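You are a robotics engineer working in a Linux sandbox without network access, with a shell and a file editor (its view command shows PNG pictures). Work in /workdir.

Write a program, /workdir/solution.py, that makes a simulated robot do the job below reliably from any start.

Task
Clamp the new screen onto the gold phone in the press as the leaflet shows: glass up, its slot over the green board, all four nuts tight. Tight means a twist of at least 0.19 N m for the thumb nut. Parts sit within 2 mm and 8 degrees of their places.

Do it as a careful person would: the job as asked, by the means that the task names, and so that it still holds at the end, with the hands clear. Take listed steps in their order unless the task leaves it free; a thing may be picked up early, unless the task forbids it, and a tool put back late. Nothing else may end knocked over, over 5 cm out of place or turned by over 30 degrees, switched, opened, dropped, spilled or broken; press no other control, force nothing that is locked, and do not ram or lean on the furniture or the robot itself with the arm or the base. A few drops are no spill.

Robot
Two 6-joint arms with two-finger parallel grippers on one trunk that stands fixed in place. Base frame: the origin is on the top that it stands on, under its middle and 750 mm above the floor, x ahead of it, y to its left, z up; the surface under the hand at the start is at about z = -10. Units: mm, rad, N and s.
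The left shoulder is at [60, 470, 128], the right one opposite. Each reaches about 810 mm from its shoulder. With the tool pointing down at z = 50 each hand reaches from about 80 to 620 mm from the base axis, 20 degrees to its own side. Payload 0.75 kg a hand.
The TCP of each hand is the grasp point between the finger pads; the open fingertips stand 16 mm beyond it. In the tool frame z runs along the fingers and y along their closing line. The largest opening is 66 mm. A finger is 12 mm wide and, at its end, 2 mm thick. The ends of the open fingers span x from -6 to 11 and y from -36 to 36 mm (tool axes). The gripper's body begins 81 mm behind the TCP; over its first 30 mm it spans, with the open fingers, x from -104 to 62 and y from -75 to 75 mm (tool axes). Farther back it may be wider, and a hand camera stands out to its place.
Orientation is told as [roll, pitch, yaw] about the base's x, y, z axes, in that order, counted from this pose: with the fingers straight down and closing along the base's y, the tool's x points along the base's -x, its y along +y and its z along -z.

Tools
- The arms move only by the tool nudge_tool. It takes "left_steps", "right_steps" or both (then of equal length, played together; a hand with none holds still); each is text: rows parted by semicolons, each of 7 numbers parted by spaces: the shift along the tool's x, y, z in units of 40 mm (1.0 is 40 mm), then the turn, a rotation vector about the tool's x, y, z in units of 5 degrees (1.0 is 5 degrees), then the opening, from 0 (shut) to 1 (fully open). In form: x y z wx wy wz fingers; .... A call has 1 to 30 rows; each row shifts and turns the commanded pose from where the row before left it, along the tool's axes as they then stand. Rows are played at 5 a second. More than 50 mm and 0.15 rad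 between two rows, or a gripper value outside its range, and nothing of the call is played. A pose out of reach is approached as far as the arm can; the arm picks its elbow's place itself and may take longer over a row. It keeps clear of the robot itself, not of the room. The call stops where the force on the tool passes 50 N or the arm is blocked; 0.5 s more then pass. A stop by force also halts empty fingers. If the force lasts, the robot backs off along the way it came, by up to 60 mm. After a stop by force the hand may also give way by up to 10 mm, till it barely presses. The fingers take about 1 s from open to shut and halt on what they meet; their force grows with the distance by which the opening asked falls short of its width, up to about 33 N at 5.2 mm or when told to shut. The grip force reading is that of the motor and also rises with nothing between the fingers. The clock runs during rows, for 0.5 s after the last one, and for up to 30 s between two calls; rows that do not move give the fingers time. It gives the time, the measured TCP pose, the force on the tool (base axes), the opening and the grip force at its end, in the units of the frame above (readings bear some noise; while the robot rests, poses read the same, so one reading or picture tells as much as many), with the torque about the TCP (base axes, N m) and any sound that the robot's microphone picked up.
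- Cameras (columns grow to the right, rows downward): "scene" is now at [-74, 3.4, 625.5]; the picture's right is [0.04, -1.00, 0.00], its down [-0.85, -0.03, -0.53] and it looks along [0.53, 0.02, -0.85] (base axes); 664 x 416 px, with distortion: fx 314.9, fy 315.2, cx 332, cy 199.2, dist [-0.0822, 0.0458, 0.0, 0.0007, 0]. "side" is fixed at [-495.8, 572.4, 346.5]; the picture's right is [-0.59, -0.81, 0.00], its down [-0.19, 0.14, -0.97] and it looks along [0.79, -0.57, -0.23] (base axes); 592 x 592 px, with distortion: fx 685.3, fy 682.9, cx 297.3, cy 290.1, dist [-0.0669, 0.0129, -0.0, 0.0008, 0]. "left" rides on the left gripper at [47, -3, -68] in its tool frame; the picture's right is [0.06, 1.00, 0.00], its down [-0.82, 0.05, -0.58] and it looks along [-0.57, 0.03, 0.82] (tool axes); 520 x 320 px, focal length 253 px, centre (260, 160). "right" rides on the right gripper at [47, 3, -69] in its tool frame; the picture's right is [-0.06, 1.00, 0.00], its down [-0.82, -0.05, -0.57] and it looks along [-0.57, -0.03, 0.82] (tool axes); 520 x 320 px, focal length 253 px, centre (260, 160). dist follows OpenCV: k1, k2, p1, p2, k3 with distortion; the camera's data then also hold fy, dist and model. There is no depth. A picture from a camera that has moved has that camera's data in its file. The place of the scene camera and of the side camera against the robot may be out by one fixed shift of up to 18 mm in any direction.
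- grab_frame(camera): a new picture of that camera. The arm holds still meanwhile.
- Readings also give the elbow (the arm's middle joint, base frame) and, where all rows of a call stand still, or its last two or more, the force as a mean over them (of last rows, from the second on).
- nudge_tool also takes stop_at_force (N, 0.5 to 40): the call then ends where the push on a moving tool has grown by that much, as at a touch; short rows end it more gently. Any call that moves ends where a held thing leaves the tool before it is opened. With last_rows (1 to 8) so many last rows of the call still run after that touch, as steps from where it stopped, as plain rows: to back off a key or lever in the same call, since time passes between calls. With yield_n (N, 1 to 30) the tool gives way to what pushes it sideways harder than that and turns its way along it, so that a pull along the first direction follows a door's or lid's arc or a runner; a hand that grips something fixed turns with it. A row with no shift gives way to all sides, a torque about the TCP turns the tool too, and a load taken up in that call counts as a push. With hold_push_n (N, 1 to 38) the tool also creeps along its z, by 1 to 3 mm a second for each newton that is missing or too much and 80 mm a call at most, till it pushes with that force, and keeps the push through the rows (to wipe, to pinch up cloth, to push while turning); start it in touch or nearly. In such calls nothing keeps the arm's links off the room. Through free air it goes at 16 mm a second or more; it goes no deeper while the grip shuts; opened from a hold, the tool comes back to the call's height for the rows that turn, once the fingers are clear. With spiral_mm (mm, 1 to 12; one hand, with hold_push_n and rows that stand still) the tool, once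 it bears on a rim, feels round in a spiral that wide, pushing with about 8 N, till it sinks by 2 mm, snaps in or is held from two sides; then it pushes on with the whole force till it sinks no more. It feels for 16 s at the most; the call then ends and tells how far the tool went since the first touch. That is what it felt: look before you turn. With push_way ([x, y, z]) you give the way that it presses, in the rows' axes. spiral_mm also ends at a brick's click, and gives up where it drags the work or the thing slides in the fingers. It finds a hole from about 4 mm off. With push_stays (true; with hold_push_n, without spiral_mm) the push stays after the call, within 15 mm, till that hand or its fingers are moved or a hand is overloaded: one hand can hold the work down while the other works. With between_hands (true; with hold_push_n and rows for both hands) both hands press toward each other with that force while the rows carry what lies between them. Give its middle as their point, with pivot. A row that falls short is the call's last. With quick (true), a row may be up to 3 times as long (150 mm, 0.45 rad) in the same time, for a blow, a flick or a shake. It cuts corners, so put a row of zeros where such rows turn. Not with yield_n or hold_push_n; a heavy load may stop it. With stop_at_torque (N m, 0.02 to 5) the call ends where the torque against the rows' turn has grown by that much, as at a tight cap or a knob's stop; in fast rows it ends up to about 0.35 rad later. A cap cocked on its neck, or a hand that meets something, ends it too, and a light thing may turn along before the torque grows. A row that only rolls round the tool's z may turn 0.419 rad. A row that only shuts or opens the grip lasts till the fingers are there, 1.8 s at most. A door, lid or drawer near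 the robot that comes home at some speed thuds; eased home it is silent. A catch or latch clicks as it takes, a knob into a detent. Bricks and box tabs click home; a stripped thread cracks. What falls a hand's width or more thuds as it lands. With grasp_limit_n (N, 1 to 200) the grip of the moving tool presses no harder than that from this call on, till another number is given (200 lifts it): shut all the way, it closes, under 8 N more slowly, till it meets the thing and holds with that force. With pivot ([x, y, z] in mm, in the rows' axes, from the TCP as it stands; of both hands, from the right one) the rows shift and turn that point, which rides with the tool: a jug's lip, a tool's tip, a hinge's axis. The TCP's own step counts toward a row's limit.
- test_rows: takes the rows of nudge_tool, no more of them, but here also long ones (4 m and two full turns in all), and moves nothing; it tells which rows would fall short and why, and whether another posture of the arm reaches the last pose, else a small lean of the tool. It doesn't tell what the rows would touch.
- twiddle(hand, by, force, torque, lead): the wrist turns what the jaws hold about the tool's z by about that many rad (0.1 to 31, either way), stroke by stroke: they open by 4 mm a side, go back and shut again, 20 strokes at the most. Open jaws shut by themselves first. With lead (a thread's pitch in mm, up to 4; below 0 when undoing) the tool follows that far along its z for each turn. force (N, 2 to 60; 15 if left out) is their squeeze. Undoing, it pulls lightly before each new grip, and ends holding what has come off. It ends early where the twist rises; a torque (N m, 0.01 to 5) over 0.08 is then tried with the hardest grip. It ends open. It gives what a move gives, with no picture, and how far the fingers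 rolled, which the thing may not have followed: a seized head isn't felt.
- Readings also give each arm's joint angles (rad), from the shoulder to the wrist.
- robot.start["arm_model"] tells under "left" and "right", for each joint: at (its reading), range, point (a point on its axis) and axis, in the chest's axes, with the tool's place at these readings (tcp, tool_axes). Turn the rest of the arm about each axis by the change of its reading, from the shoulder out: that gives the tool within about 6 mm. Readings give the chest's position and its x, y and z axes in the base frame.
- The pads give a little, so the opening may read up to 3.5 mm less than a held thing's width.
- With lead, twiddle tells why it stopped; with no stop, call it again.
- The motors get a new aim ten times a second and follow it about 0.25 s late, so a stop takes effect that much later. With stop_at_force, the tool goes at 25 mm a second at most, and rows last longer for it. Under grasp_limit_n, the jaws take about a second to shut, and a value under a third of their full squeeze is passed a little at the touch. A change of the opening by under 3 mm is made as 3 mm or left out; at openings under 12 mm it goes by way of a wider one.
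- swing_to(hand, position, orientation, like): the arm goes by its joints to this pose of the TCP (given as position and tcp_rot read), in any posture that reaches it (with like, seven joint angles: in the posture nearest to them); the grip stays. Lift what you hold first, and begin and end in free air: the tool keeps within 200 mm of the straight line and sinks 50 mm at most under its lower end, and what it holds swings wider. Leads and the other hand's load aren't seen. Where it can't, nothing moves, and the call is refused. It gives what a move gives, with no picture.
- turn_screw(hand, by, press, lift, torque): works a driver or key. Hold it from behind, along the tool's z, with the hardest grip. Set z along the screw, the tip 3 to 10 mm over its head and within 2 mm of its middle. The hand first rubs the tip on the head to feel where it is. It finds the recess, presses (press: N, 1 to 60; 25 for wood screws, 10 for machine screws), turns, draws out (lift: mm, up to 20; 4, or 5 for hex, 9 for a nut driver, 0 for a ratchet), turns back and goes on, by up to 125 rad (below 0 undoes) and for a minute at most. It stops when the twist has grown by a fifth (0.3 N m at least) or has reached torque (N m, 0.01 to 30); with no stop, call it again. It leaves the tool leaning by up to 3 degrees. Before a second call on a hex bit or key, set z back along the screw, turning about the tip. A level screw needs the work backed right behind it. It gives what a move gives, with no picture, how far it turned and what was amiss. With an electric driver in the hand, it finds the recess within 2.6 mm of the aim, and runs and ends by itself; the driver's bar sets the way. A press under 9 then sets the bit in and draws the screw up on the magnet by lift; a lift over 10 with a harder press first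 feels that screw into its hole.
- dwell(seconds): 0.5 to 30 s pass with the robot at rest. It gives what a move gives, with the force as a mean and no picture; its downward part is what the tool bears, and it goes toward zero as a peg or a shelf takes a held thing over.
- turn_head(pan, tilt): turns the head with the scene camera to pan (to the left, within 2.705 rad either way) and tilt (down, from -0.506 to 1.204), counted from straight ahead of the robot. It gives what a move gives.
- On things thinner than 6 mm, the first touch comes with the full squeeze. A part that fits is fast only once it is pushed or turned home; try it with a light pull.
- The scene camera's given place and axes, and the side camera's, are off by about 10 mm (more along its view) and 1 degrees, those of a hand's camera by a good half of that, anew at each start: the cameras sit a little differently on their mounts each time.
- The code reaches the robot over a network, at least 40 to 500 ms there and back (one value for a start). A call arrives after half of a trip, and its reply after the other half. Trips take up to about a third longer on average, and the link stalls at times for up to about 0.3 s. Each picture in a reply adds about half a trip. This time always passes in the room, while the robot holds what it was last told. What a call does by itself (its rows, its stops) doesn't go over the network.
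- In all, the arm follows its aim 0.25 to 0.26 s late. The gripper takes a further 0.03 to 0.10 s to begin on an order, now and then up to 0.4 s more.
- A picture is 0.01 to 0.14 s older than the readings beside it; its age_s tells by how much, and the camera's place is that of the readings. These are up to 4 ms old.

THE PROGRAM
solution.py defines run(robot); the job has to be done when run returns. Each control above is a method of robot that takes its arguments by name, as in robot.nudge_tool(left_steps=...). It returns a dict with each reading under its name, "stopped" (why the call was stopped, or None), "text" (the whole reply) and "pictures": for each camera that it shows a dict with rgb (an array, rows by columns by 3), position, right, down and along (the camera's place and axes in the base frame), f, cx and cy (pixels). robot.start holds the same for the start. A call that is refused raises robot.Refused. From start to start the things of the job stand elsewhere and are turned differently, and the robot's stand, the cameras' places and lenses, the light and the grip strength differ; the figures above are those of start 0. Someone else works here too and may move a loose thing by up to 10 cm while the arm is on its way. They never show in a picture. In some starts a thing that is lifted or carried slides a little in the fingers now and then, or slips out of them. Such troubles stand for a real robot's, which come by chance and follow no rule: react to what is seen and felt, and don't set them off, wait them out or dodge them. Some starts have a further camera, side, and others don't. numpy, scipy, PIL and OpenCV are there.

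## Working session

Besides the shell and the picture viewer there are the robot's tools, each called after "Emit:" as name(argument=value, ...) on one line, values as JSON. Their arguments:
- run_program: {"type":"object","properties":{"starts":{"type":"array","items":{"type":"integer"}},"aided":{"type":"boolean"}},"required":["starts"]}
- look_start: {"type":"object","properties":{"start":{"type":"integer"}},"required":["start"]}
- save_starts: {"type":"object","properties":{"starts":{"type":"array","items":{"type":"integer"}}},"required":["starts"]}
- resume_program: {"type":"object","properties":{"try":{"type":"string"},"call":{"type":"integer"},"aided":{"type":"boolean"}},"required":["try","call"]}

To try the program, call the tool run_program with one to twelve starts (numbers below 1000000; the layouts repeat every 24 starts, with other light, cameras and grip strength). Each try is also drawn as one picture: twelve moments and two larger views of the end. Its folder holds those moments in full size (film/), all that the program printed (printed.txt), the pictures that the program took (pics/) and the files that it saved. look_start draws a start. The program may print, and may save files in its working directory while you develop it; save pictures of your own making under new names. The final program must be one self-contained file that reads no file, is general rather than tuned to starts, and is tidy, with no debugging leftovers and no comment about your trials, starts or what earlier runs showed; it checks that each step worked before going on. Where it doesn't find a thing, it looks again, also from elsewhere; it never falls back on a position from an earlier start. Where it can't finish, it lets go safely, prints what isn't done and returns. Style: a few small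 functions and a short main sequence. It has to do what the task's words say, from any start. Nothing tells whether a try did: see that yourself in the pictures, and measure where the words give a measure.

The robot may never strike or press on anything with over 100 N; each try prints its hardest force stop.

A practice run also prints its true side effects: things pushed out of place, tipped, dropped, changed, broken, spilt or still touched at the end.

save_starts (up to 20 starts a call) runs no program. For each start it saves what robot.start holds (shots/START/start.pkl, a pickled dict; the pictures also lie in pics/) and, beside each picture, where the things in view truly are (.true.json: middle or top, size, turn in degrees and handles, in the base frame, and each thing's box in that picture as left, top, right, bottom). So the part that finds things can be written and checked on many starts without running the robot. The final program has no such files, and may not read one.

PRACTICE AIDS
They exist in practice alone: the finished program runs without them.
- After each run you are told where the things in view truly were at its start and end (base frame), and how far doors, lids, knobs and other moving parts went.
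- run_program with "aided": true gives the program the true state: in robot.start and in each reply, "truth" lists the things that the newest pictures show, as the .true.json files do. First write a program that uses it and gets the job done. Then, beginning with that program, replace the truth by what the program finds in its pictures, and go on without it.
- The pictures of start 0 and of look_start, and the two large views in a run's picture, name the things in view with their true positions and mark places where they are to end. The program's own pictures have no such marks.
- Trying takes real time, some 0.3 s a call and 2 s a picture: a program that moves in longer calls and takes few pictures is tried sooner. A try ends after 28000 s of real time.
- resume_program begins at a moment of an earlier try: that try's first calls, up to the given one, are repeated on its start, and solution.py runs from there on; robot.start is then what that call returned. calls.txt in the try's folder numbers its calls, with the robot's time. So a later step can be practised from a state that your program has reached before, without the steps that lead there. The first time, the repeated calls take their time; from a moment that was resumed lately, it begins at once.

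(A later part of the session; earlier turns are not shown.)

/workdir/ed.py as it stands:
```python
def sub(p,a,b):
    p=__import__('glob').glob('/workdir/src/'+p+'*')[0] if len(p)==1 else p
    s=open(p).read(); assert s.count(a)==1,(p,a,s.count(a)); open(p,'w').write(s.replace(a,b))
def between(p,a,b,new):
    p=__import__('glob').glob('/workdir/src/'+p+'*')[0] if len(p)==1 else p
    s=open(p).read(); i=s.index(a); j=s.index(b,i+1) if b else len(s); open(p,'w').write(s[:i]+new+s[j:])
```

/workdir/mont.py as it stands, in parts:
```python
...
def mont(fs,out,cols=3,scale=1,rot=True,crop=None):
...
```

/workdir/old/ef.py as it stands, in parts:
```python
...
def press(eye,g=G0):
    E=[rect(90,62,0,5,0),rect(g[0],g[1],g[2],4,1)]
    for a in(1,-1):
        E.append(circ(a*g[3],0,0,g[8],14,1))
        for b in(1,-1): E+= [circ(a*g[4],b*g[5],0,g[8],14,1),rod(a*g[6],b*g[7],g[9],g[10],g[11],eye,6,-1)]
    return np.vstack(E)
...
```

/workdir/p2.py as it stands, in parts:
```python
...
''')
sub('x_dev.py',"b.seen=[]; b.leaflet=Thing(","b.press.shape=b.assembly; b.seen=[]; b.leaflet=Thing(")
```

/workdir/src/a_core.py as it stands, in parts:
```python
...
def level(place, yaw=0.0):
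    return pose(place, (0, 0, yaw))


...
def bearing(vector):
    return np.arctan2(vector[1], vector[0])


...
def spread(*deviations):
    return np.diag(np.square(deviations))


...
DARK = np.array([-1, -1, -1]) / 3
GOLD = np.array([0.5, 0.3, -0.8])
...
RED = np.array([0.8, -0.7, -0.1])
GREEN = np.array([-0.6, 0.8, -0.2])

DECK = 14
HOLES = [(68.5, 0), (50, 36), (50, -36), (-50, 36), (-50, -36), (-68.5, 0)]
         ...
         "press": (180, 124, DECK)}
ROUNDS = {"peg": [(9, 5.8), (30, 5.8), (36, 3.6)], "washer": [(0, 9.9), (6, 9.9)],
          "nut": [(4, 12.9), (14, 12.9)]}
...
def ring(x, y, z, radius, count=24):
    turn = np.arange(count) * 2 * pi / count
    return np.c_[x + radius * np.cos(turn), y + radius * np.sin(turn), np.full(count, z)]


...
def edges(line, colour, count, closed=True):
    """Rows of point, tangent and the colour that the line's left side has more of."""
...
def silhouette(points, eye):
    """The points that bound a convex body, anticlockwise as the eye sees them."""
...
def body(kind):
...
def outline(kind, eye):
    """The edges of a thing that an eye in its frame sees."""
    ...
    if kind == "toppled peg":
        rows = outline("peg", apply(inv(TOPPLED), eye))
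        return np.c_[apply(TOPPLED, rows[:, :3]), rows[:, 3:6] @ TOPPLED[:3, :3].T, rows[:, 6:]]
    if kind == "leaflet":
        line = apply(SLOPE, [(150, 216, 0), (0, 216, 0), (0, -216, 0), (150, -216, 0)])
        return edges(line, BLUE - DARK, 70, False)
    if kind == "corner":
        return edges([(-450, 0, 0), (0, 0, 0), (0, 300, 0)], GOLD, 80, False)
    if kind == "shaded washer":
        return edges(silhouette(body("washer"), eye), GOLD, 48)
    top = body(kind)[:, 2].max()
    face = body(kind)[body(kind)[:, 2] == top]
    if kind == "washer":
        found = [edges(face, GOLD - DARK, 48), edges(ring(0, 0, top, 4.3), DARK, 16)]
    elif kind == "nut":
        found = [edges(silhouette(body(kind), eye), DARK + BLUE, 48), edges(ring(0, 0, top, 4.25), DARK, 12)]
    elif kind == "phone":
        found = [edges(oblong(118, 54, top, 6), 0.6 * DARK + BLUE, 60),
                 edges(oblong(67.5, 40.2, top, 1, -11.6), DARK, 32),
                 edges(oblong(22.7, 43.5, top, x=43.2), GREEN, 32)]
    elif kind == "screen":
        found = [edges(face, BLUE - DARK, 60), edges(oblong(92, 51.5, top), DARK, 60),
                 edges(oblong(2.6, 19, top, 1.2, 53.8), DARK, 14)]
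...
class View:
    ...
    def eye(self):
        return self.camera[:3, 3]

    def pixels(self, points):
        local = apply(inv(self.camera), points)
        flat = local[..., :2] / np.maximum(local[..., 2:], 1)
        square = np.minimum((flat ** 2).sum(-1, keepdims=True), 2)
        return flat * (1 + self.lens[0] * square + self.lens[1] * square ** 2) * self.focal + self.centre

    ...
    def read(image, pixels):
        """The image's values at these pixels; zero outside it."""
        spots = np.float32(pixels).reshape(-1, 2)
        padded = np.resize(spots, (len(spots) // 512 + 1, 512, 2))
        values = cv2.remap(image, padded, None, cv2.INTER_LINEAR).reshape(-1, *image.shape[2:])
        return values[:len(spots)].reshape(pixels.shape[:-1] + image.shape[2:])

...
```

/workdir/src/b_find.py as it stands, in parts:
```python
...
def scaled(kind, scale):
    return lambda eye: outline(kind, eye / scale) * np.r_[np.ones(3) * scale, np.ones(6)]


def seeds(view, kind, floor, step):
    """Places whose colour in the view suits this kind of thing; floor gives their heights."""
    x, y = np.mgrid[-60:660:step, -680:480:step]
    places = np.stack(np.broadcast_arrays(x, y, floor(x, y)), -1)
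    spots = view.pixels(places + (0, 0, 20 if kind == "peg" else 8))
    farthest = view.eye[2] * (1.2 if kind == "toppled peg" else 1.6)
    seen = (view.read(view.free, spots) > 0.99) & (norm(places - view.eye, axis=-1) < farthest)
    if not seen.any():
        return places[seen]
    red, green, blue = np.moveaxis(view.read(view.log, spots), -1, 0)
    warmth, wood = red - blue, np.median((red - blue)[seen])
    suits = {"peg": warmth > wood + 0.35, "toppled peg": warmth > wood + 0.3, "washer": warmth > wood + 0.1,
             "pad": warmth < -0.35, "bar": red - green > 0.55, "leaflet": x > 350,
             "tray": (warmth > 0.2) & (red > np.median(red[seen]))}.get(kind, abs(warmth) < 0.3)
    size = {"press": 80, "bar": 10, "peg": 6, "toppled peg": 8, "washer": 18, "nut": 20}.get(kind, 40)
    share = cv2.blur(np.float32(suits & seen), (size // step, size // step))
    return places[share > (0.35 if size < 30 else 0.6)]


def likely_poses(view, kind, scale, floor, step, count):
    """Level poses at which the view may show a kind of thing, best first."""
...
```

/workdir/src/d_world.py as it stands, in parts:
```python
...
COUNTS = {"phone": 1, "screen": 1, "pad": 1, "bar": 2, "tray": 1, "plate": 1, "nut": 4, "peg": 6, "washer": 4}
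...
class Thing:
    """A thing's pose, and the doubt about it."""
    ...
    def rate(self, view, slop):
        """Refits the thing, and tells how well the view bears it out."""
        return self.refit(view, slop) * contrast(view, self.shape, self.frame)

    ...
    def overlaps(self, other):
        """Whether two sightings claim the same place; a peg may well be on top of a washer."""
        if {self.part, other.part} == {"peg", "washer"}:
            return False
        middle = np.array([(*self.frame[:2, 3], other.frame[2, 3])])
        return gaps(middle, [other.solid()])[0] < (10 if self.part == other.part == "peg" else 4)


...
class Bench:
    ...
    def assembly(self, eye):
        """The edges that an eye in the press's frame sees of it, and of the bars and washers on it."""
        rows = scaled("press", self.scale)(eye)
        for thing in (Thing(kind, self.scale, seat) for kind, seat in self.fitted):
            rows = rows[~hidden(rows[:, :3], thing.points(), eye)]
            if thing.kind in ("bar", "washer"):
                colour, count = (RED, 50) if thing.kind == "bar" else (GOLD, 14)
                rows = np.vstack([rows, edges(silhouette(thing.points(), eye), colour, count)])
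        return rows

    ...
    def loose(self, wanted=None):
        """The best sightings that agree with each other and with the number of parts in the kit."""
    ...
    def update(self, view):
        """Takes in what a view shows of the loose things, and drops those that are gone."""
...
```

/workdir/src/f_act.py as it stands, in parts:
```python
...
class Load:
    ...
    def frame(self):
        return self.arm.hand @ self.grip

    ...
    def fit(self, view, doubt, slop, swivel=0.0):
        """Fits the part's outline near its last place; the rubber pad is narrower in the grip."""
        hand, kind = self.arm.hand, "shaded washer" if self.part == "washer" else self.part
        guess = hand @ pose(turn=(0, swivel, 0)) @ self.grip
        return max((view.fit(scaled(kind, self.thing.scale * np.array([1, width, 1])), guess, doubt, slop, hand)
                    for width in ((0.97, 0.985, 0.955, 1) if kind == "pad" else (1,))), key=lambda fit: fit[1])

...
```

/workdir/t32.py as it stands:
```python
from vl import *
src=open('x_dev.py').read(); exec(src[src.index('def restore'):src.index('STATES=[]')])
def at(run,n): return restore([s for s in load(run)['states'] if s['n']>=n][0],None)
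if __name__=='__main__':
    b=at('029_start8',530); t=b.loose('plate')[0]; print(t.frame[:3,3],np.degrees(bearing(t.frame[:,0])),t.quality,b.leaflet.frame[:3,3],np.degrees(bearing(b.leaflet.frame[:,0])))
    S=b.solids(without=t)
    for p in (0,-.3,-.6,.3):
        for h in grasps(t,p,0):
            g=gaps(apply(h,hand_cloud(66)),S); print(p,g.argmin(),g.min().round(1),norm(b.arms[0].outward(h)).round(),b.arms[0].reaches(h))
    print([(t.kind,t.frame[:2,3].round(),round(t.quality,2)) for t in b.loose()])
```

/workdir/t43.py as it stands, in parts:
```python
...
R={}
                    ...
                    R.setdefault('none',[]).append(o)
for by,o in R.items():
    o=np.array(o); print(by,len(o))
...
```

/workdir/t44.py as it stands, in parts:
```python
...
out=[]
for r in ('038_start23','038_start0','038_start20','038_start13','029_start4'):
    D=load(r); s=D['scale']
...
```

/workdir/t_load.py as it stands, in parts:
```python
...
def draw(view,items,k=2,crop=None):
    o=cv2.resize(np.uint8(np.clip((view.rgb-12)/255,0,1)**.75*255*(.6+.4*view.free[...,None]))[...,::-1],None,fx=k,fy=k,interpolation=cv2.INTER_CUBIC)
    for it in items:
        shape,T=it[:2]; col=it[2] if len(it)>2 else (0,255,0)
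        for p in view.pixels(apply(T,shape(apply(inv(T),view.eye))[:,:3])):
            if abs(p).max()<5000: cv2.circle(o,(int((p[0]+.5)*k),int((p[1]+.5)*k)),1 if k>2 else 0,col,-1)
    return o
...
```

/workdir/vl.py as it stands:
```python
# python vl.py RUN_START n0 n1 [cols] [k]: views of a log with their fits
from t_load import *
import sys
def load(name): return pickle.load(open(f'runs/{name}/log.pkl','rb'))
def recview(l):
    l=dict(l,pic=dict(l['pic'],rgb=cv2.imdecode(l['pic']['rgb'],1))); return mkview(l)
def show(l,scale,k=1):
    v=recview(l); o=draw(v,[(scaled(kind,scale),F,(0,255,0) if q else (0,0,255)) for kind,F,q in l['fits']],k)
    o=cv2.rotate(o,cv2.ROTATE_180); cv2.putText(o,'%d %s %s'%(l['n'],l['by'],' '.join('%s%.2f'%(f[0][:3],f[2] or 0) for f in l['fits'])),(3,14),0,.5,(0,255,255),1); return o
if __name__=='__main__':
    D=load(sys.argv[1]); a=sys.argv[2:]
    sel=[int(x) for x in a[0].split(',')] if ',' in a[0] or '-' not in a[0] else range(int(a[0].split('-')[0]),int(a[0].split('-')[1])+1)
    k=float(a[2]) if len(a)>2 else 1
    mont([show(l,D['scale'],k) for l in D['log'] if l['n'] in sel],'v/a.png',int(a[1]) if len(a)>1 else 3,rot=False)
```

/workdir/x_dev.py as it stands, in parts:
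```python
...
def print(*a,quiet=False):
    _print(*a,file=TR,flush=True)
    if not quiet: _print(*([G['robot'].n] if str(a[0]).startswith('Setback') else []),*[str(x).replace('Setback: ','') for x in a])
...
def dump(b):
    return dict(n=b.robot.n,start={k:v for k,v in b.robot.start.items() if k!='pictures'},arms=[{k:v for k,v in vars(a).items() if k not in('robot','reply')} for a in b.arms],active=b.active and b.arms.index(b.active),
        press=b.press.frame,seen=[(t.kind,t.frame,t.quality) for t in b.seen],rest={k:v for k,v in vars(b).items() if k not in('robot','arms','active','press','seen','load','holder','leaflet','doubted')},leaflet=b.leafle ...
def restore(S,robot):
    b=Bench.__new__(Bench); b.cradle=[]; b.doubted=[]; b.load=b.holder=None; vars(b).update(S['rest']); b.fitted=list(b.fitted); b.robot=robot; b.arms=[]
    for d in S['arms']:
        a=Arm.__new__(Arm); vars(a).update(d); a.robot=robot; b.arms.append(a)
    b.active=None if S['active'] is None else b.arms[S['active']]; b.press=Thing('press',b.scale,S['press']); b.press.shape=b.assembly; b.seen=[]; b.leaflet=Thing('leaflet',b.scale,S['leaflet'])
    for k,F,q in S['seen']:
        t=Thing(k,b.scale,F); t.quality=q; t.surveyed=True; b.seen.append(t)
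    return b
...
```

View /workdir/v/a.png

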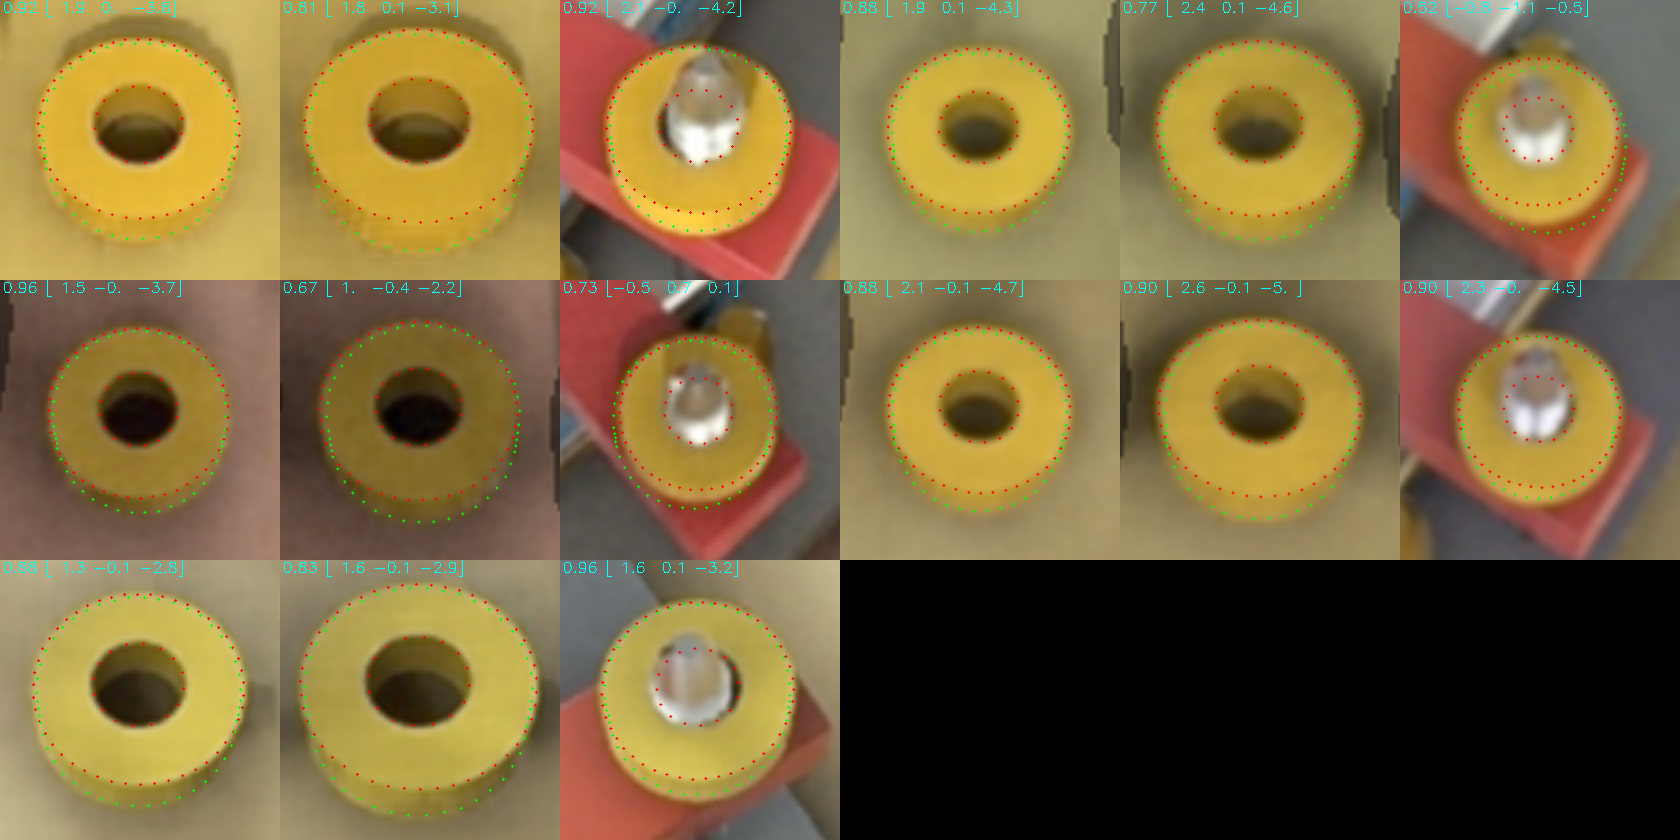

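```bash
cd /workdir && python - <<'E'
s=open('t43.py').read()
i=s.index("A={"); j=s.index("R={}")
s=s[:i]+'''def S(z,r=9.9): return np.vstack([ring(0,0,z,r),ring(0,0,6,r)])
A={'old':lambda e:[outline('washer',e)]}
for z,r in((1,9.9),(1.5,9.9),(2,9.9),(1.5,9.75)):
    A['hole %s %s'%(z,r)]=lambda e,z=z,r=r:[edges(silhouette(S(z,r),e),GOLD,48),hole]
A['red']=lambda e:[edges(silhouette(S(1.5),e),GOLD-.4*RED,48)]
A['redhole']=lambda e:[edges(silhouette(S(1.5),e),GOLD-.4*RED,48),hole]
A['redhole bright']=lambda e:[edges(silhouette(S(1.5),e),GOLD-.4*RED-.25*DARK,48),hole]
'''+s[j:]
open('t43.py','w').write(s)
E
python t43.py
```

```text
none 36
   old share [0.   0.   0.17 0.44] rate [-0.08 -0.07  0.    0.1 ] shift [2.09 6.33]
   hole 1 9.9 share [0.   0.   0.2  0.44] rate [-0.03 -0.02  0.01  0.11] shift [1.65 4.87]
   hole 1.5 9.9 share [0.   0.   0.2  0.47] rate [-0.04 -0.02  0.01  0.13] shift [1.86 4.58]
   hole 2 9.9 share [0.   0.   0.2  0.38] rate [-0.03 -0.01  0.01  0.11] shift [1.5  5.61]
   hole 1.5 9.75 share [0.   0.   0.21 0.5 ] rate [-0.08 -0.02  0.01  0.13] shift [2.07 5.09]
   red share [0.   0.   0.11 0.39] rate [-0.2  -0.08  0.    0.07] shift [0.95 6.39]
   redhole share [0.   0.   0.13 0.37] rate [-0.17 -0.06  0.    0.05] shift [0.95 5.27]
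   redhole bright share [0.   0.   0.08 0.28] rate [-0.05 -0.03  0.    0.04] shift [2.32 6.6 ]
pick 84
   old share [0.45 0.53 0.88 1.  ] rate [0.17 0.27 0.86 1.  ] shift [0.16 0.67]
   hole 1 9.9 share [0.52 0.62 0.73 0.97] rate [0.49 0.61 0.73 0.96] shift [1.41 2.22]
   hole 1.5 9.9 share [0.56 0.61 0.72 0.91] rate [0.56 0.6  0.72 0.89] shift [1.21 2.92]
   hole 2 9.9 share [0.55 0.58 0.7  0.98] rate [0.54 0.58 0.7  0.97] shift [1.06 2.89]
   hole 1.5 9.75 share [0.59 0.64 0.73 0.91] rate [0.59 0.62 0.73 0.89] shift [0.86 3.47]
   red share [0.62 0.67 0.79 0.96] rate [0.6  0.63 0.76 0.95] shift [1.02 2.8 ]
   redhole share [0.53 0.64 0.73 0.91] rate [0.5  0.63 0.72 0.9 ] shift [1.26 3.19]
   redhole bright share [0.53 0.63 0.75 0.95] rate [0.5  0.59 0.75 0.94] shift [1.16 2.19]
confirm 45
   old share [0.43 0.52 0.65 1.  ] rate [0.1  0.35 0.49 0.89] shift [1.84 3.27]
   hole 1 9.9 share [0.68 0.7  0.85 1.  ] rate [0.25 0.28 0.66 0.82] shift [1.71 2.36]
   hole 1.5 9.9 share [0.7  0.71 0.81 1.  ] rate [0.25 0.28 0.66 0.84] shift [1.34 2.15]
   hole 2 9.9 share [0.62 0.68 0.83 1.  ] rate [0.25 0.28 0.65 0.82] shift [1.1  2.13]
   hole 1.5 9.75 share [0.65 0.74 0.86 1.  ] rate [0.24 0.27 0.65 0.84] shift [1.13 2.04]
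   red share [0.74 0.75 0.88 1.  ] rate [0.41 0.46 0.86 1.  ] shift [1.26 2.01]
   redhole share [0.74 0.75 0.88 1.  ] rate [0.31 0.34 0.7  0.84] shift [1.23 2.01]
   redhole bright share [0.74 0.8  0.93 1.  ] rate [0.29 0.36 0.76 0.86] shift [1.32 1.86]
```

```bash
cd /workdir && python - <<'E'
s=open('t43.py').read()
i=s.index("def S("); j=s.index("R={}")
s=s[:i]+'''def S(z,r=9.9): return np.vstack([ring(0,0,z,r),ring(0,0,6,r)])
A={}
for z,r in((0,9.6),(.5,9.6),(0,9.4),(.5,9.75)):
    A['hole %s %s'%(z,r)]=lambda e,z=z,r=r:[edges(silhouette(S(z,r),e),GOLD-.4*RED-.25*DARK,48),hole]
A['nohole']=lambda e:[edges(silhouette(S(0.3,9.6),e),GOLD-.4*RED-.25*DARK,48)]
A['gold']=lambda e:[edges(silhouette(S(0.3,9.6),e),GOLD,48),hole]
'''+s[j:].replace("for by,o in R.items():","for by,o in list(R.items())[1:]:")
open('t43.py','w').write(s)
E
python t43.py; sed -n 275,290p src/a_core.py
```

```text
pick 84
   hole 0 9.6 share [0.72 0.78 0.89 1.  ] rate [0.68 0.75 0.88 1.  ] shift [0.89 1.82]
   hole 0.5 9.6 share [0.69 0.78 0.86 1.  ] rate [0.64 0.74 0.84 0.99] shift [0.63 1.45]
   hole 0 9.4 share [0.72 0.8  0.91 1.  ] rate [0.68 0.73 0.9  0.99] shift [0.42 1.26]
   hole 0.5 9.75 share [0.64 0.73 0.83 0.94] rate [0.6  0.69 0.81 0.94] shift [1.07 1.86]
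   nohole share [0.44 0.73 0.88 1.  ] rate [0.42 0.66 0.86 1.  ] shift [0.58 1.54]
   gold share [0.64 0.74 0.83 0.97] rate [0.64 0.72 0.81 0.96] shift [0.93 1.93]
confirm 45
   hole 0 9.6 share [0.74 0.93 0.97 1.  ] rate [0.24 0.42 0.8  0.86] shift [1.32 2.31]
   hole 0.5 9.6 share [0.74 0.81 0.97 1.  ] rate [0.2  0.39 0.8  0.85] shift [0.95 1.92]
   hole 0 9.4 share [0.88 0.93 1.   1.  ] rate [0.26 0.36 0.8  0.86] shift [0.77 2.05]
   hole 0.5 9.75 share [0.75 0.81 0.97 1.  ] rate [0.27 0.41 0.8  0.86] shift [1.38 2.13]
   nohole share [0.79 0.83 0.97 1.  ] rate [0.34 0.5  0.97 1.  ] shift [1.09 2.09]
   gold share [0.59 0.68 0.93 1.  ] rate [0.22 0.26 0.67 0.84] shift [1.24 2.4 ]
            hull = cv2.convexHull(np.int32(np.clip(self.pixels(points), -9999, 9999)))
            cv2.fillConvexPoly(view.free, hull, 0)
            cv2.polylines(view.free, [hull], True, 0, 7)
        return view

    def edge_gaps(self, spots, normals, colours, reach):
        """How far along each normal an edge lies, which spots are in view and which have an edge."""
        steps = np.arange(-reach - 1, reach + 1.1, 0.5)
        strip = self.read(self.rgb, spots[:, None] + steps[:, None] * normals[:, None])
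        slope = (strip[:, :-2] - strip[:, 2:]) / (strip.mean(1, keepdims=True) + 1)
        strength, steps = np.einsum("nsc,nc->ns", slope, colours), steps[1:-1]
        low, mid, high = strength[:, :-2], strength[:, 1:-1], strength[:, 2:]
        peaks = mid * (mid >= low) * (mid >= high) * np.exp(-0.5 * (steps[1:-1] / reach) ** 2)
        best = np.arange(len(spots)), peaks.argmax(1)
        shift = (low - high)[best] / np.minimum((low - 2 * mid + high)[best], -1e-9) / 4
        gaps = steps[1:-1][best[1]] + np.clip(shift, -0.5, 0.5)
```

```bash
cd /workdir && cat > t45.py <<'E'
# offline first survey: python t45.py kinds [runs]: worst chosen, best rejected
from t32 import *
import glob,multiprocessing
kinds=sys.argv[1].split(',')
for k in list(COUNTS):
    if k not in kinds and kinds!=['all']: COUNTS[k]=0
def one(r):
    D=load(r); b=restore(D['states'][0],None); b.seen=[]; b.fitted=[]; b.cradle=[]; t0=time.time()
    for l in D['log']:
        if l['by']=='pick': break
        if l['by']=='survey': b.update(recview(l))
    L=b.loose(); o=[]
    for k in COUNTS:
        if COUNTS[k]:
            ch=sorted([t for t in L if t.part==k],key=lambda t:t.quality); rj=sorted([t for t in b.seen if t.part==k and t not in L and not any(t.overlaps(c) for c in ch)],key=lambda t:-t.quality)
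            f=lambda t:'%s%.2f(%d,%d)'%('T'*(t.kind!=t.part),t.quality,*t.frame[:2,3])
            o.append('%s %s%s / %s'%(k[:3],'MISSING ' *(len(ch)<COUNTS[k]),' '.join(map(f,[t for t in ch if t is ch[0] or t.kind!=t.part])),' '.join(map(f,rj[:1]))))
    return r[9:]+' '+' | '.join(o)+' %.0fs'%(time.time()-t0)
cv2.setNumThreads(1)
runs=sys.argv[2:] or [r[5:] for r in sorted(glob.glob('runs/029*')+glob.glob('runs/038*')) if r[5:] not in('038_start19','029_start0','029_start2','029_start3')]
with multiprocessing.Pool(2) as p:
    for x in p.imap(one,runs): print(x)
E
python - <<'E'
from ed import *
sub('a','''    if kind == "shaded washer":
        return edges(silhouette(body("washer"), eye), GOLD, 48)
''','')
sub('a','''        found = [edges(face, GOLD - DARK, 48), edges(ring(0, 0, top, 4.3), DARK, 16)]
''','''        found = [edges(silhouette(body(kind), eye), YELLOW, 48), edges(ring(0, 0, top, 4.3), DARK, 16)]
''')
sub('a','''GREEN = np.array([-0.6, 0.8, -0.2])
''','''GREEN = np.array([-0.6, 0.8, -0.2])
YELLOW = np.array([0.26, 0.66, -0.68])
''')
sub('a','[(0, 9.9), (6, 9.9)]','[(0, 9.4), (6, 9.4)]')
sub('d','(GOLD, 14)','(YELLOW, 14)')
sub('f','''        hand, kind = self.arm.hand, "shaded washer" if self.part == "washer" else self.part
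''','''        hand, kind = self.arm.hand, self.part
''')
E
cat > t46.py <<'E'
# held parts: refit with the present outline
from t32 import *
import glob
o=[]
for r in sorted(glob.glob('runs/029*')+glob.glob('runs/038*')):
    D=load(r[5:]); s=D['scale']
    for l in D['log']:
        for k,F,q in l['fits']:
            if k==sys.argv[1] and l['by']=='look' and '19' not in r:
                G,sh,_=recview(l).fit(scaled(k,s),F,spread(2,.3,.3,.005,.02,.005),4,l['hand']); o.append((q,sh,*(l['hand'][:3,:3].T@(G-F)[:3,3])))
print(len(o)); print(np.percentile(o,[0,5,50,95],axis=0))
E
python t46.py washer; OMP_NUM_THREADS=1 python t45.py washer,peg
```

```text
127
[[ 0.78  0.76 -0.69 -0.19 -0.16]
 [ 0.82  0.8  -0.29 -0.1  -0.04]
 [ 1.    0.9  -0.07 -0.    0.1 ]
 [ 1.    0.99  0.08  0.13  0.29]]
1 peg T0.58(343,-352) / T0.52(254,245) | was 0.75(367,47) /  5s
10 peg T0.55(210,449) / T0.42(257,-151) | was 0.72(478,395) / 0.38(197,-13) 4s
11 peg T0.51(272,-213) / T0.51(316,371) | was 0.88(229,348) / 0.43(289,382) 4s
12 peg 0.88(301,370) / T0.68(248,413) | was 0.76(330,137) /  5s
4 peg 0.98(429,150) / 0.77(485,-256) | was 0.82(296,243) /  5s
6 peg 0.86(416,305) / T0.57(269,366) | was 0.72(461,301) / 0.45(274,375) 5s
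7 peg 0.92(169,45) /  | was 0.65(168,182) /  4s
8 peg 0.89(172,-58) / T0.52(263,407) | was 0.85(437,149) /  5s
9 peg 0.89(101,26) / T0.58(268,312) | was 0.87(378,204) /  5s
0 peg T0.50(338,271) T0.56(222,457) / T0.48(197,-160) | was 0.86(313,240) /  4s
13 peg 0.87(418,327) / T0.57(347,-177) | was 0.77(429,177) / 0.50(306,406) 4s
14 peg T0.61(247,8) / T0.44(199,327) | was 0.38(196,330) /  5s
15 peg 0.86(394,31) / T0.67(254,402) | was 0.86(427,116) / 0.37(332,-148) 5s
16 peg 0.77(47,61) / T0.60(246,-176) | was MISSING 0.48(465,315) /  4s
17 peg 0.79(183,-14) / T0.54(289,386) | was 0.73(446,100) /  4s
2 peg 0.76(469,38) / T0.51(189,458) | was MISSING 0.38(337,165) /  4s
20 peg 0.89(302,220) / T0.54(380,-115) | was 0.68(307,223) /  4s
21 peg 0.92(302,351) / T0.50(254,382) | was 0.82(381,39) /  5s
23 peg T0.63(138,-172) / T0.62(273,401) | was 0.62(192,188) / 0.39(436,244) 4s
3 peg T0.53(140,-63) / T0.37(117,-40) | was 0.72(404,342) / 0.46(276,445) 4s
```

```bash
cd /workdir && cat > t47.py <<'E'
# toppled peg detector on known cases
from t32 import *
import multiprocessing
CASES=[('038_start17',415,85,262,330),('038_start0',335,270,50,236),('038_start14',248,11,50,200),('038_start14',270,-244,281,380),('038_start14',280,-160,270,330),('038_start21',393,-133,774,866),('038_start21',140,-380,774,900),('038_start23',294,400,50,100),('038_start17',263,386,50,100)]
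def views():
    for r,x,y,n0,n1 in CASES:
        D=load(r); b=restore([s for s in D['states'] if s['n']<=max(n0,54)][-1],None); b.fitted=[]; p=np.array([x,y,b.table+8]); V=[]
        for l in D['log']:
            if n0<=l['n']<=n1:
                v=recview(l)
                if v.read(v.free,v.pixels(ring(*p,20))).min()>.9 and norm(v.eye-p)<1.2*v.eye[2]: V.append((l['n'],v))
        yield r,b,p,V
def matte(v,mm):
    if not mm: return v
    v=copy(v); k=int(mm*v.focal[0]/v.eye[2])|1; g=np.float32(v.log@GOLD)
    d=cv2.morphologyEx(g,cv2.MORPH_CLOSE,cv2.getStructuringElement(cv2.MORPH_ELLIPSE,(k,k)))-g
    v.log=v.log+np.float32(d[...,None]*(0,0,1/GOLD[2])); v.rgb=np.exp(v.log); return v
if __name__=='__main__':
  out=[]
  for r,b,p,V in views():
    for mm in map(int,sys.argv[1:]):
        o=[];P=[]
        for n,v in V:
            v=matte(v,mm); T=[]
            for g in likely_poses(v,'toppled peg',b.scale,b.floor,2,8):
                if norm(g[:2,3]-p[:2])<20:
                    t=Thing('toppled peg',b.scale,g); t.quality=t.rate(v,2); T.append(t)
            t=max(T,key=lambda t:t.quality,default=None); o.append('%2d'%(100*t.quality) if t else '--')
            if t and t.quality: P.append((*t.frame[:2,3],t.frame[2,3]-b.table,np.degrees(bearing(t.frame[:,0]))))
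            if mm==int(sys.argv[-1]):
                k=4*norm(v.eye-p)/280; im=draw(v,[(t.shape,t.frame)] if t else [],k); im=cv2.getRectSubPix(im,(200,200),tuple(map(float,v.pixels(p[None])[0]*k))); cv2.putText(im,o[-1],(2,12),0,.5,(255,255,0),1); out.append(im)
        print(r[9:],mm,*o,'|',np.median(P,0).round() if P else '',np.std(P,0).round(1) if P else '')
  mont(out,'v/a.png',9,rot=False)
E
python t47.py 0 6 9 12
```

```text
17 0  0 |  
17 6 38 | [417.  92.   4.  65.] [0. 0. 0. 0.]
17 9 23 | [415.  88.  -3.  67.] [0. 0. 0. 0.]
17 12 26 | [416.  88.  -3.  67.] [0. 0. 0. 0.]
0 0 -- 49 50 50 54 60 | [336. 272.  -4.  43.] [1.4 0.7 1.2 2.8]
0 6 44 45 53 58 57 59 | [336. 271.  -4.  42.] [ 1.4  0.7  1.2 70.2]
0 9 49 43 56 54 58 62 | [336. 272.  -5.  43.] [ 1.4  0.8  1.7 70.3]
0 12 48  0 58 56 61 57 | [335. 272.  -2.  43.] [ 1.3  0.7  3.2 76. ]
14 0 25 38 61 | [ 247.    9.   -0. -130.] [ 2.1  0.6  1.4 11.6]
14 6 46  0 48 | [248.  11.   0. -51.] [ 1.5  1.6  2.4 97.1]
14 9 47  0 54 | [250.  12.  -2. -46.] [ 1.   2.7  0.2 93.2]
14 12 47  0 49 | [248.  11.  -1. -50.] [ 1.5  1.3  2.3 96.9]
14 0 52  0 | [ 274. -247.   -3.   22.] [0. 0. 0. 0.]
14 6 44 -- | [ 269. -245.    0. -157.] [0. 0. 0. 0.]
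14 9 43  0 | [ 269. -245.    1. -157.] [0. 0. 0. 0.]
14 12 54  0 | [ 270. -246.    3.   22.] [0. 0. 0. 0.]
14 0 54 | [ 279. -162.   13.  117.] [0. 0. 0. 0.]
14 6 72 | [ 281. -163.   14.  117.] [0. 0. 0. 0.]
14 9 48 | [ 284. -163.   12.  116.] [0. 0. 0. 0.]
14 12  0 |  Traceback (most recent call last):
  File "/workdir/t47.py", line 25, in <module>
    for g in likely_poses(v,'toppled peg',b.scale,b.floor,2,8):
             ~~~~~~~~~~~~^^^^^^^^^^^^^^^^^^^^^^^^^^^^^^^^^^^^^
  File "<string>", line 607, in likely_poses
  File "<string>", line 589, in seeds
  File "<string>", line 969, in floor
AttributeError: 'tuple' object has no attribute 'frame'
```

```bash
cd /workdir && python - <<'E'
from ed import *
sub('x_dev.py',"'holder','leaflet','doubted')},leaflet=b.leaflet.frame)","'holder','leaflet','doubted','cradle','fitted')}|dict(fitted=[(k,s.copy()) for k,s in b.fitted]),leaflet=b.leaflet.frame,cradle=[c.frame for c in b.cradle])")
sub('x_dev.py',"b.press.shape=b.assembly;","b.press.shape=b.assembly; b.cradle=[Thing('cradle',b.scale,F) for F in S.get('cradle',[])];")
sub('t47.py',"ring(*p,20))).min()>.9 and norm(v.eye-p)<1.2*","ring(*p,14))).min()>.9 and norm(v.eye-p)<1.45*")
E
python t47.py 0 7
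```

```text
17 0 -- -- --  0 -- |  
17 7 -- -- -- 38 -- | [417.  92.   4.  65.] [0. 0. 0. 0.]
0 0 -- -- -- -- 49 50 50 54 60 | [336. 272.  -4.  43.] [1.4 0.7 1.2 2.8]
0 7 49 -- -- -- 43 58 58 56 59 | [336. 272.  -4.  42.] [ 1.3  0.8  1.  70.1]
14 0 25 38 61 | [ 247.    9.   -0. -130.] [ 2.1  0.6  1.4 11.6]
14 7 46  0 48 | [248.  11.   0. -51.] [ 1.5  1.6  2.4 97.1]
14 0 52 -- --  0 | [ 274. -247.   -3.   22.] [0. 0. 0. 0.]
14 7 44 -- --  0 | [ 269. -245.    0. -157.] [0. 0. 0. 0.]
14 0 -- -- -- 54 49 -- -- | [ 281. -163.   12.   34.] [ 1.5  1.   1.1 82.9]
14 7 -- -- --  0 48 -- -- | [ 282. -164.   13.  -56.] [0. 0. 0. 0.]
21 0 69 55 66 60 -- 72 | [ 395. -132.   -0.   21.] [0.4 0.4 0.4 0.9]
21 7 82 59 73 67 -- 76 | [ 395. -132.   -0.   20.] [0.7 0.5 1.1 1.3]
21 0 -- -- |  
21 7 -- -- |  
23 0 -- -- |  
23 7 -- -- |  
17 0 44 -- | [266. 386.  -1.   2.] [0. 0. 0. 0.]
17 7 43 -- | [266. 387.  -2.   2.] [0. 0. 0. 0.]
```

View /workdir/v/a.png

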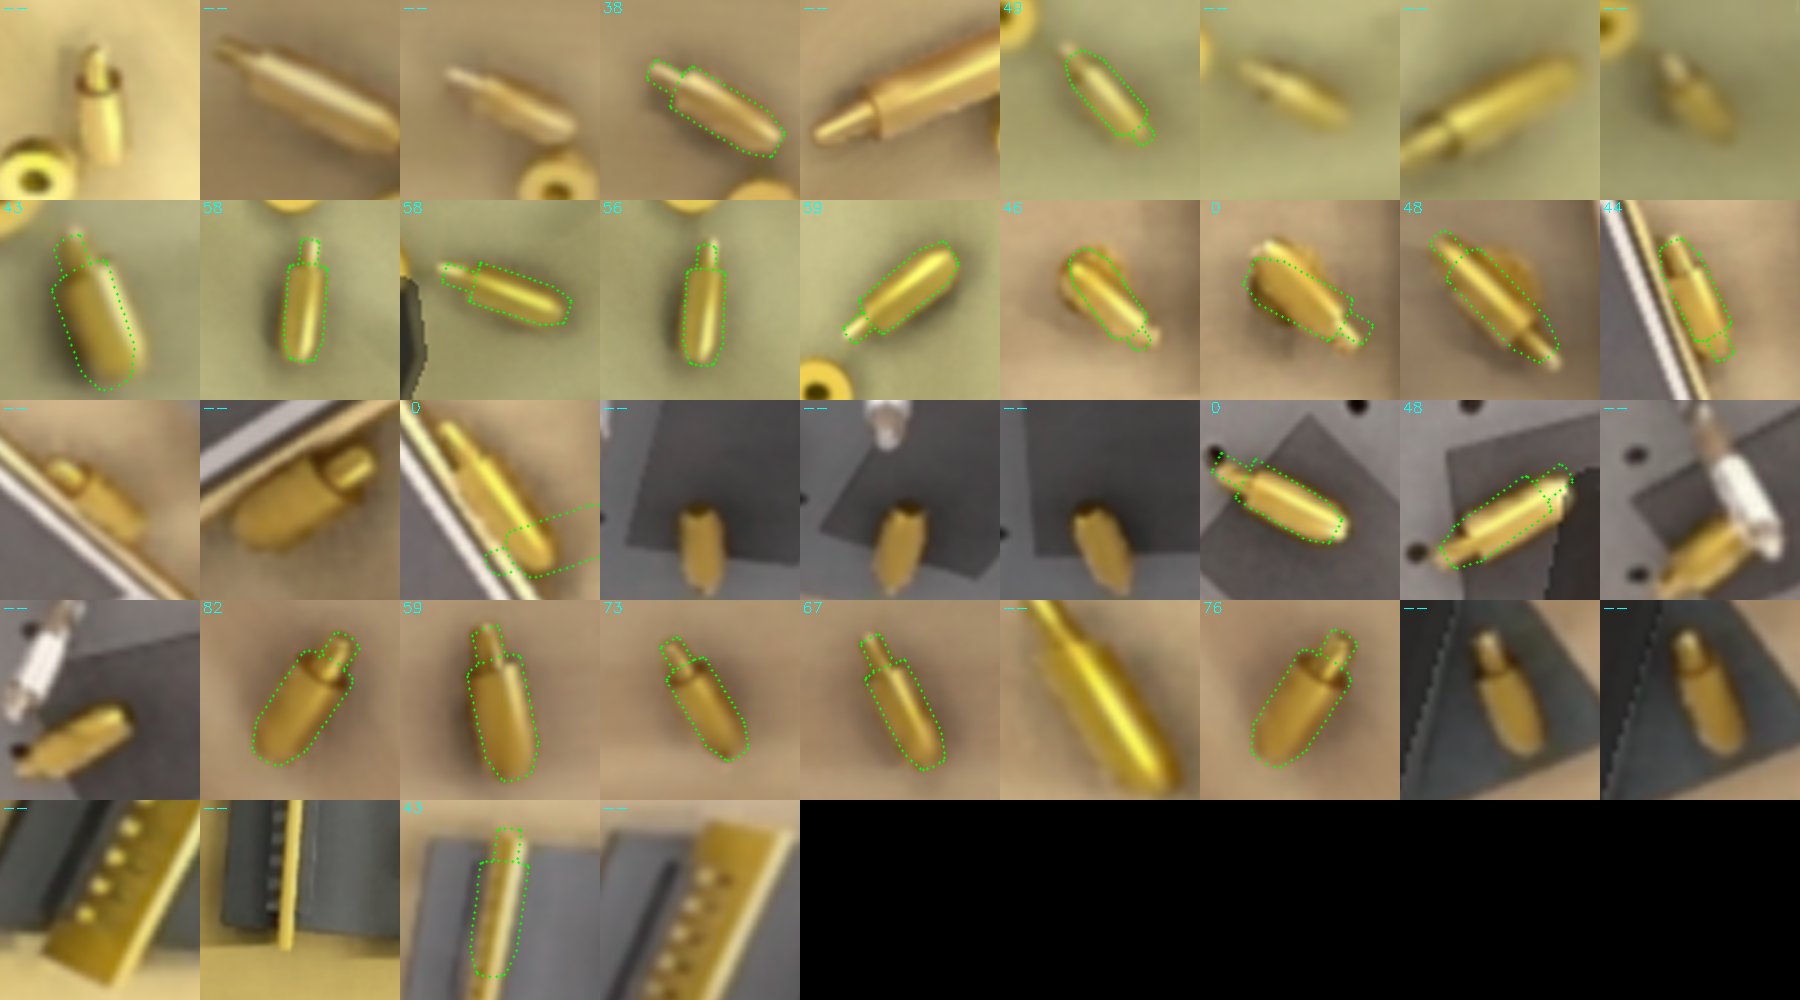

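```bash
cd /workdir && cat > t48.py <<'E'
from t47 import *
def gleam(v,a=.3,b=.3,mm=50):
    k=int(mm*v.focal[0]/v.eye[2])|1
    d=v.log-np.log(cv2.medianBlur(np.uint8(v.rgb-12),k)+12.)
    return np.tanh(np.maximum(d@GOLD,0)/a+np.maximum(-d@DARK,0)/b)
if __name__=='__main__':
  out=[]
  for r,b,p,V in views():
    for n,v in V:
        g=gleam(v,.4,.4); v=copy(v); v.rgb=np.float32(np.dstack([g**1.33*255+12]*3))
        k=3*norm(v.eye-p)/280; im=draw(v,[],k); out.append(cv2.getRectSubPix(im,(180,180),tuple(map(float,v.pixels(p[None])[0]*k))))
  mont(out,'v/a.png',9,rot=False)
E
python t48.py
```

```text
(no output)
```

View /workdir/v/a.png

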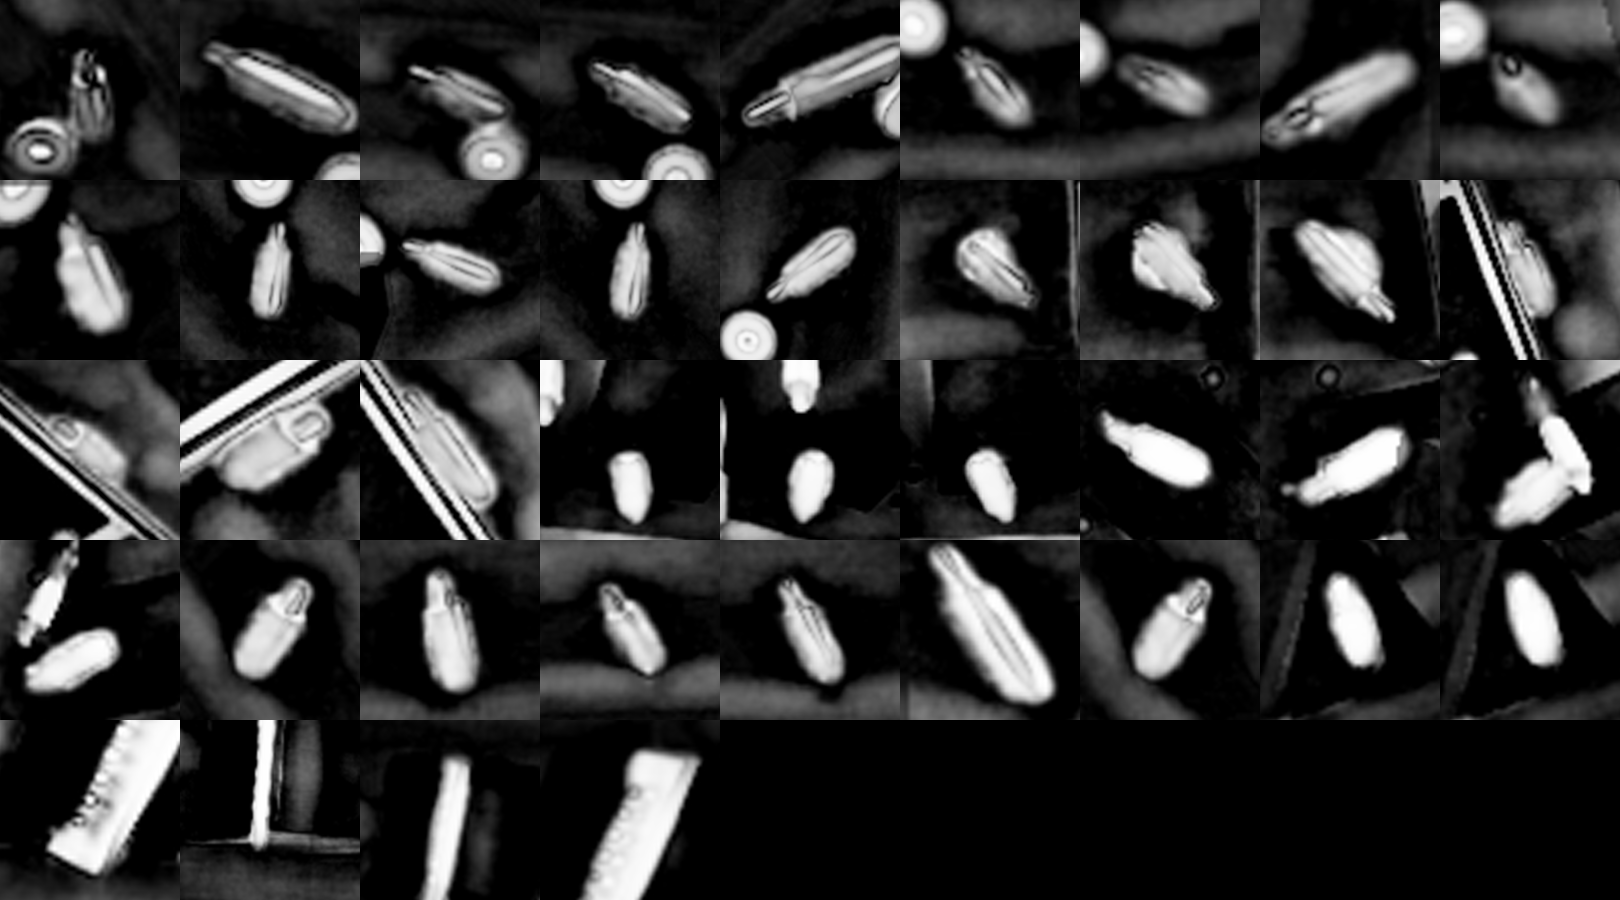

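```bash
cd /workdir && cat > t48.py <<'E'
from t47 import *
def gleam(v,a=.4,b=.4,mm=50,c=.7):
    k=int(mm*v.focal[0]/v.eye[2])|1
    d=v.log-np.log(cv2.medianBlur(np.uint8(v.rgb-12),k)+12.)
    g=cv2.morphologyEx(np.tanh(np.maximum(d@GOLD,0)/a+np.maximum(-d@DARK,0)/b),cv2.MORPH_CLOSE,np.ones((3,3)))
    v=copy(v); v.log=np.float32(5+c*g[...,None]*GOLD); v.rgb=np.exp(v.log); return v
if __name__=='__main__':
  out=[]
  for r,b,p,V in views():
        o=[];P=[]
        for n,v0 in V:
            v=gleam(v0,*map(float,sys.argv[1:])); T=[]
            for g in likely_poses(v,'toppled peg',b.scale,b.floor,2,8):
                if norm(g[:2,3]-p[:2])<20:
                  for f in (g,g@level((1,0,0),pi)):
                    t=Thing('toppled peg',b.scale,f); t.quality=t.rate(v,2); T.append(t)
            T.sort(key=lambda t:-t.quality); t=T[0] if T else None; o.append('%d/%d'%(100*t.quality,100*T[1].quality) if t else '--')
            if t and t.quality: P.append((*t.frame[:2,3],t.frame[2,3]-b.table,np.degrees(bearing(t.frame[:,0]))))
            k=4*norm(v.eye-p)/280; im=draw(v0,[(t.shape,t.frame)] if t else [],k); im=cv2.getRectSubPix(im,(200,200),tuple(map(float,v.pixels(p[None])[0]*k))); cv2.putText(im,o[-1],(2,12),0,.5,(255,255,0),1); out.append(im)
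        print(r[9:],*o,'|',np.median(P,0).round() if P else '',np.std(P,0).round(1) if P else '')
  mont(out,'v/a.png',9,rot=False)
E
python - <<'E'
from ed import *
sub('b','''    farthest = view.eye[2] * (1.2 if kind == "toppled peg" else 1.6)
''','')
sub('b','< farthest)','< 1.6 * view.eye[2])')
E
python t48.py .6 .6; echo; python t48.py .4 .4
```

```text
17 -- 59/35 -- 52/0 46/0 | [418.  88.  -3.  66.] [3.6 0.5 2.2 3.6]
0 56/37 48/46 62/58 51/48 54/52 62/0 57/0 65/0 71/44 | [336. 271.  -1.  37.] [ 1.1  1.4  1.3 75.4]
14 51/37 47/34 58/53 | [ 247.   12.    1. -138.] [0.4 1.9 0.6 3.5]
14 -- -- 0/0 -- |  
14 88/79 67/65 81/68 70/57 53/0 70/66 75/62 | [ 281. -162.   15.  119.] [  2.3   4.    1.3 103.4]
21 74/57 64/41 75/49 68/51 81/46 72/53 | [ 395. -133.   -1.   20.] [0.9 0.5 0.7 2.1]
21 77/75 75/73 | [ 137. -378.    1.  -21.] [0.  0.2 0.6 0.4]
23 0/0 0/0 |  
17 57/56 42/42 | [263. 388.  -0.  95.] [ 2.4  2.1  1.8 83.2]

17 44/44 64/44 50/34 57/37 0/0 | [417.  89.  -1.  62.] [1.6 0.9 1.4 4.6]
0 66/41 61/56 67/61 60/60 57/50 67/0 65/0 69/0 63/48 | [336. 271.   0.  36.] [ 1.2  1.7  1.5 75.3]
14 50/38 51/36 58/49 | [ 246.   12.    1. -138.] [0.1 1.9 0.6 3.2]
14 -- -- 0/0 -- |  
14 83/75 67/61 85/68 76/0 48/0 69/69 73/63 | [ 281. -162.   15.  118.] [ 2.5  3.9  1.3 40.6]
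21 82/60 55/0 73/52 76/49 75/41 81/63 | [ 395. -133.    0.   19.] [1.  0.2 0.9 2.3]
21 74/71 77/74 | [ 138. -378.    1.  163.] [0.3 0.3 0.1 0.7]
23 -- 0/0 |  
17 61/49 38/0 | [263. 388.  -0.   5.] [3.3 1.9 2.  5.8]
```

Emit:
save_starts(starts=[24,48,38,62,25,44])

```text
shots/24: start.pkl, pics/000_scene.true.json, pics/000_right.true.json, pics/000_left.true.json, pics/000_side.true.json
shots/48: start.pkl, pics/000_scene.true.json, pics/000_right.true.json, pics/000_left.true.json, pics/000_side.true.json
shots/38: start.pkl, pics/000_scene.true.json, pics/000_right.true.json, pics/000_left.true.json, pics/000_side.true.json
shots/62: start.pkl, pics/000_scene.true.json, pics/000_right.true.json, pics/000_left.true.json, pics/000_side.true.json
shots/25: start.pkl, pics/000_scene.true.json, pics/000_right.true.json, pics/000_left.true.json, pics/000_side.true.json
shots/44: start.pkl, pics/000_scene.true.json, pics/000_right.true.json, pics/000_left.true.json, pics/000_side.true.json
```

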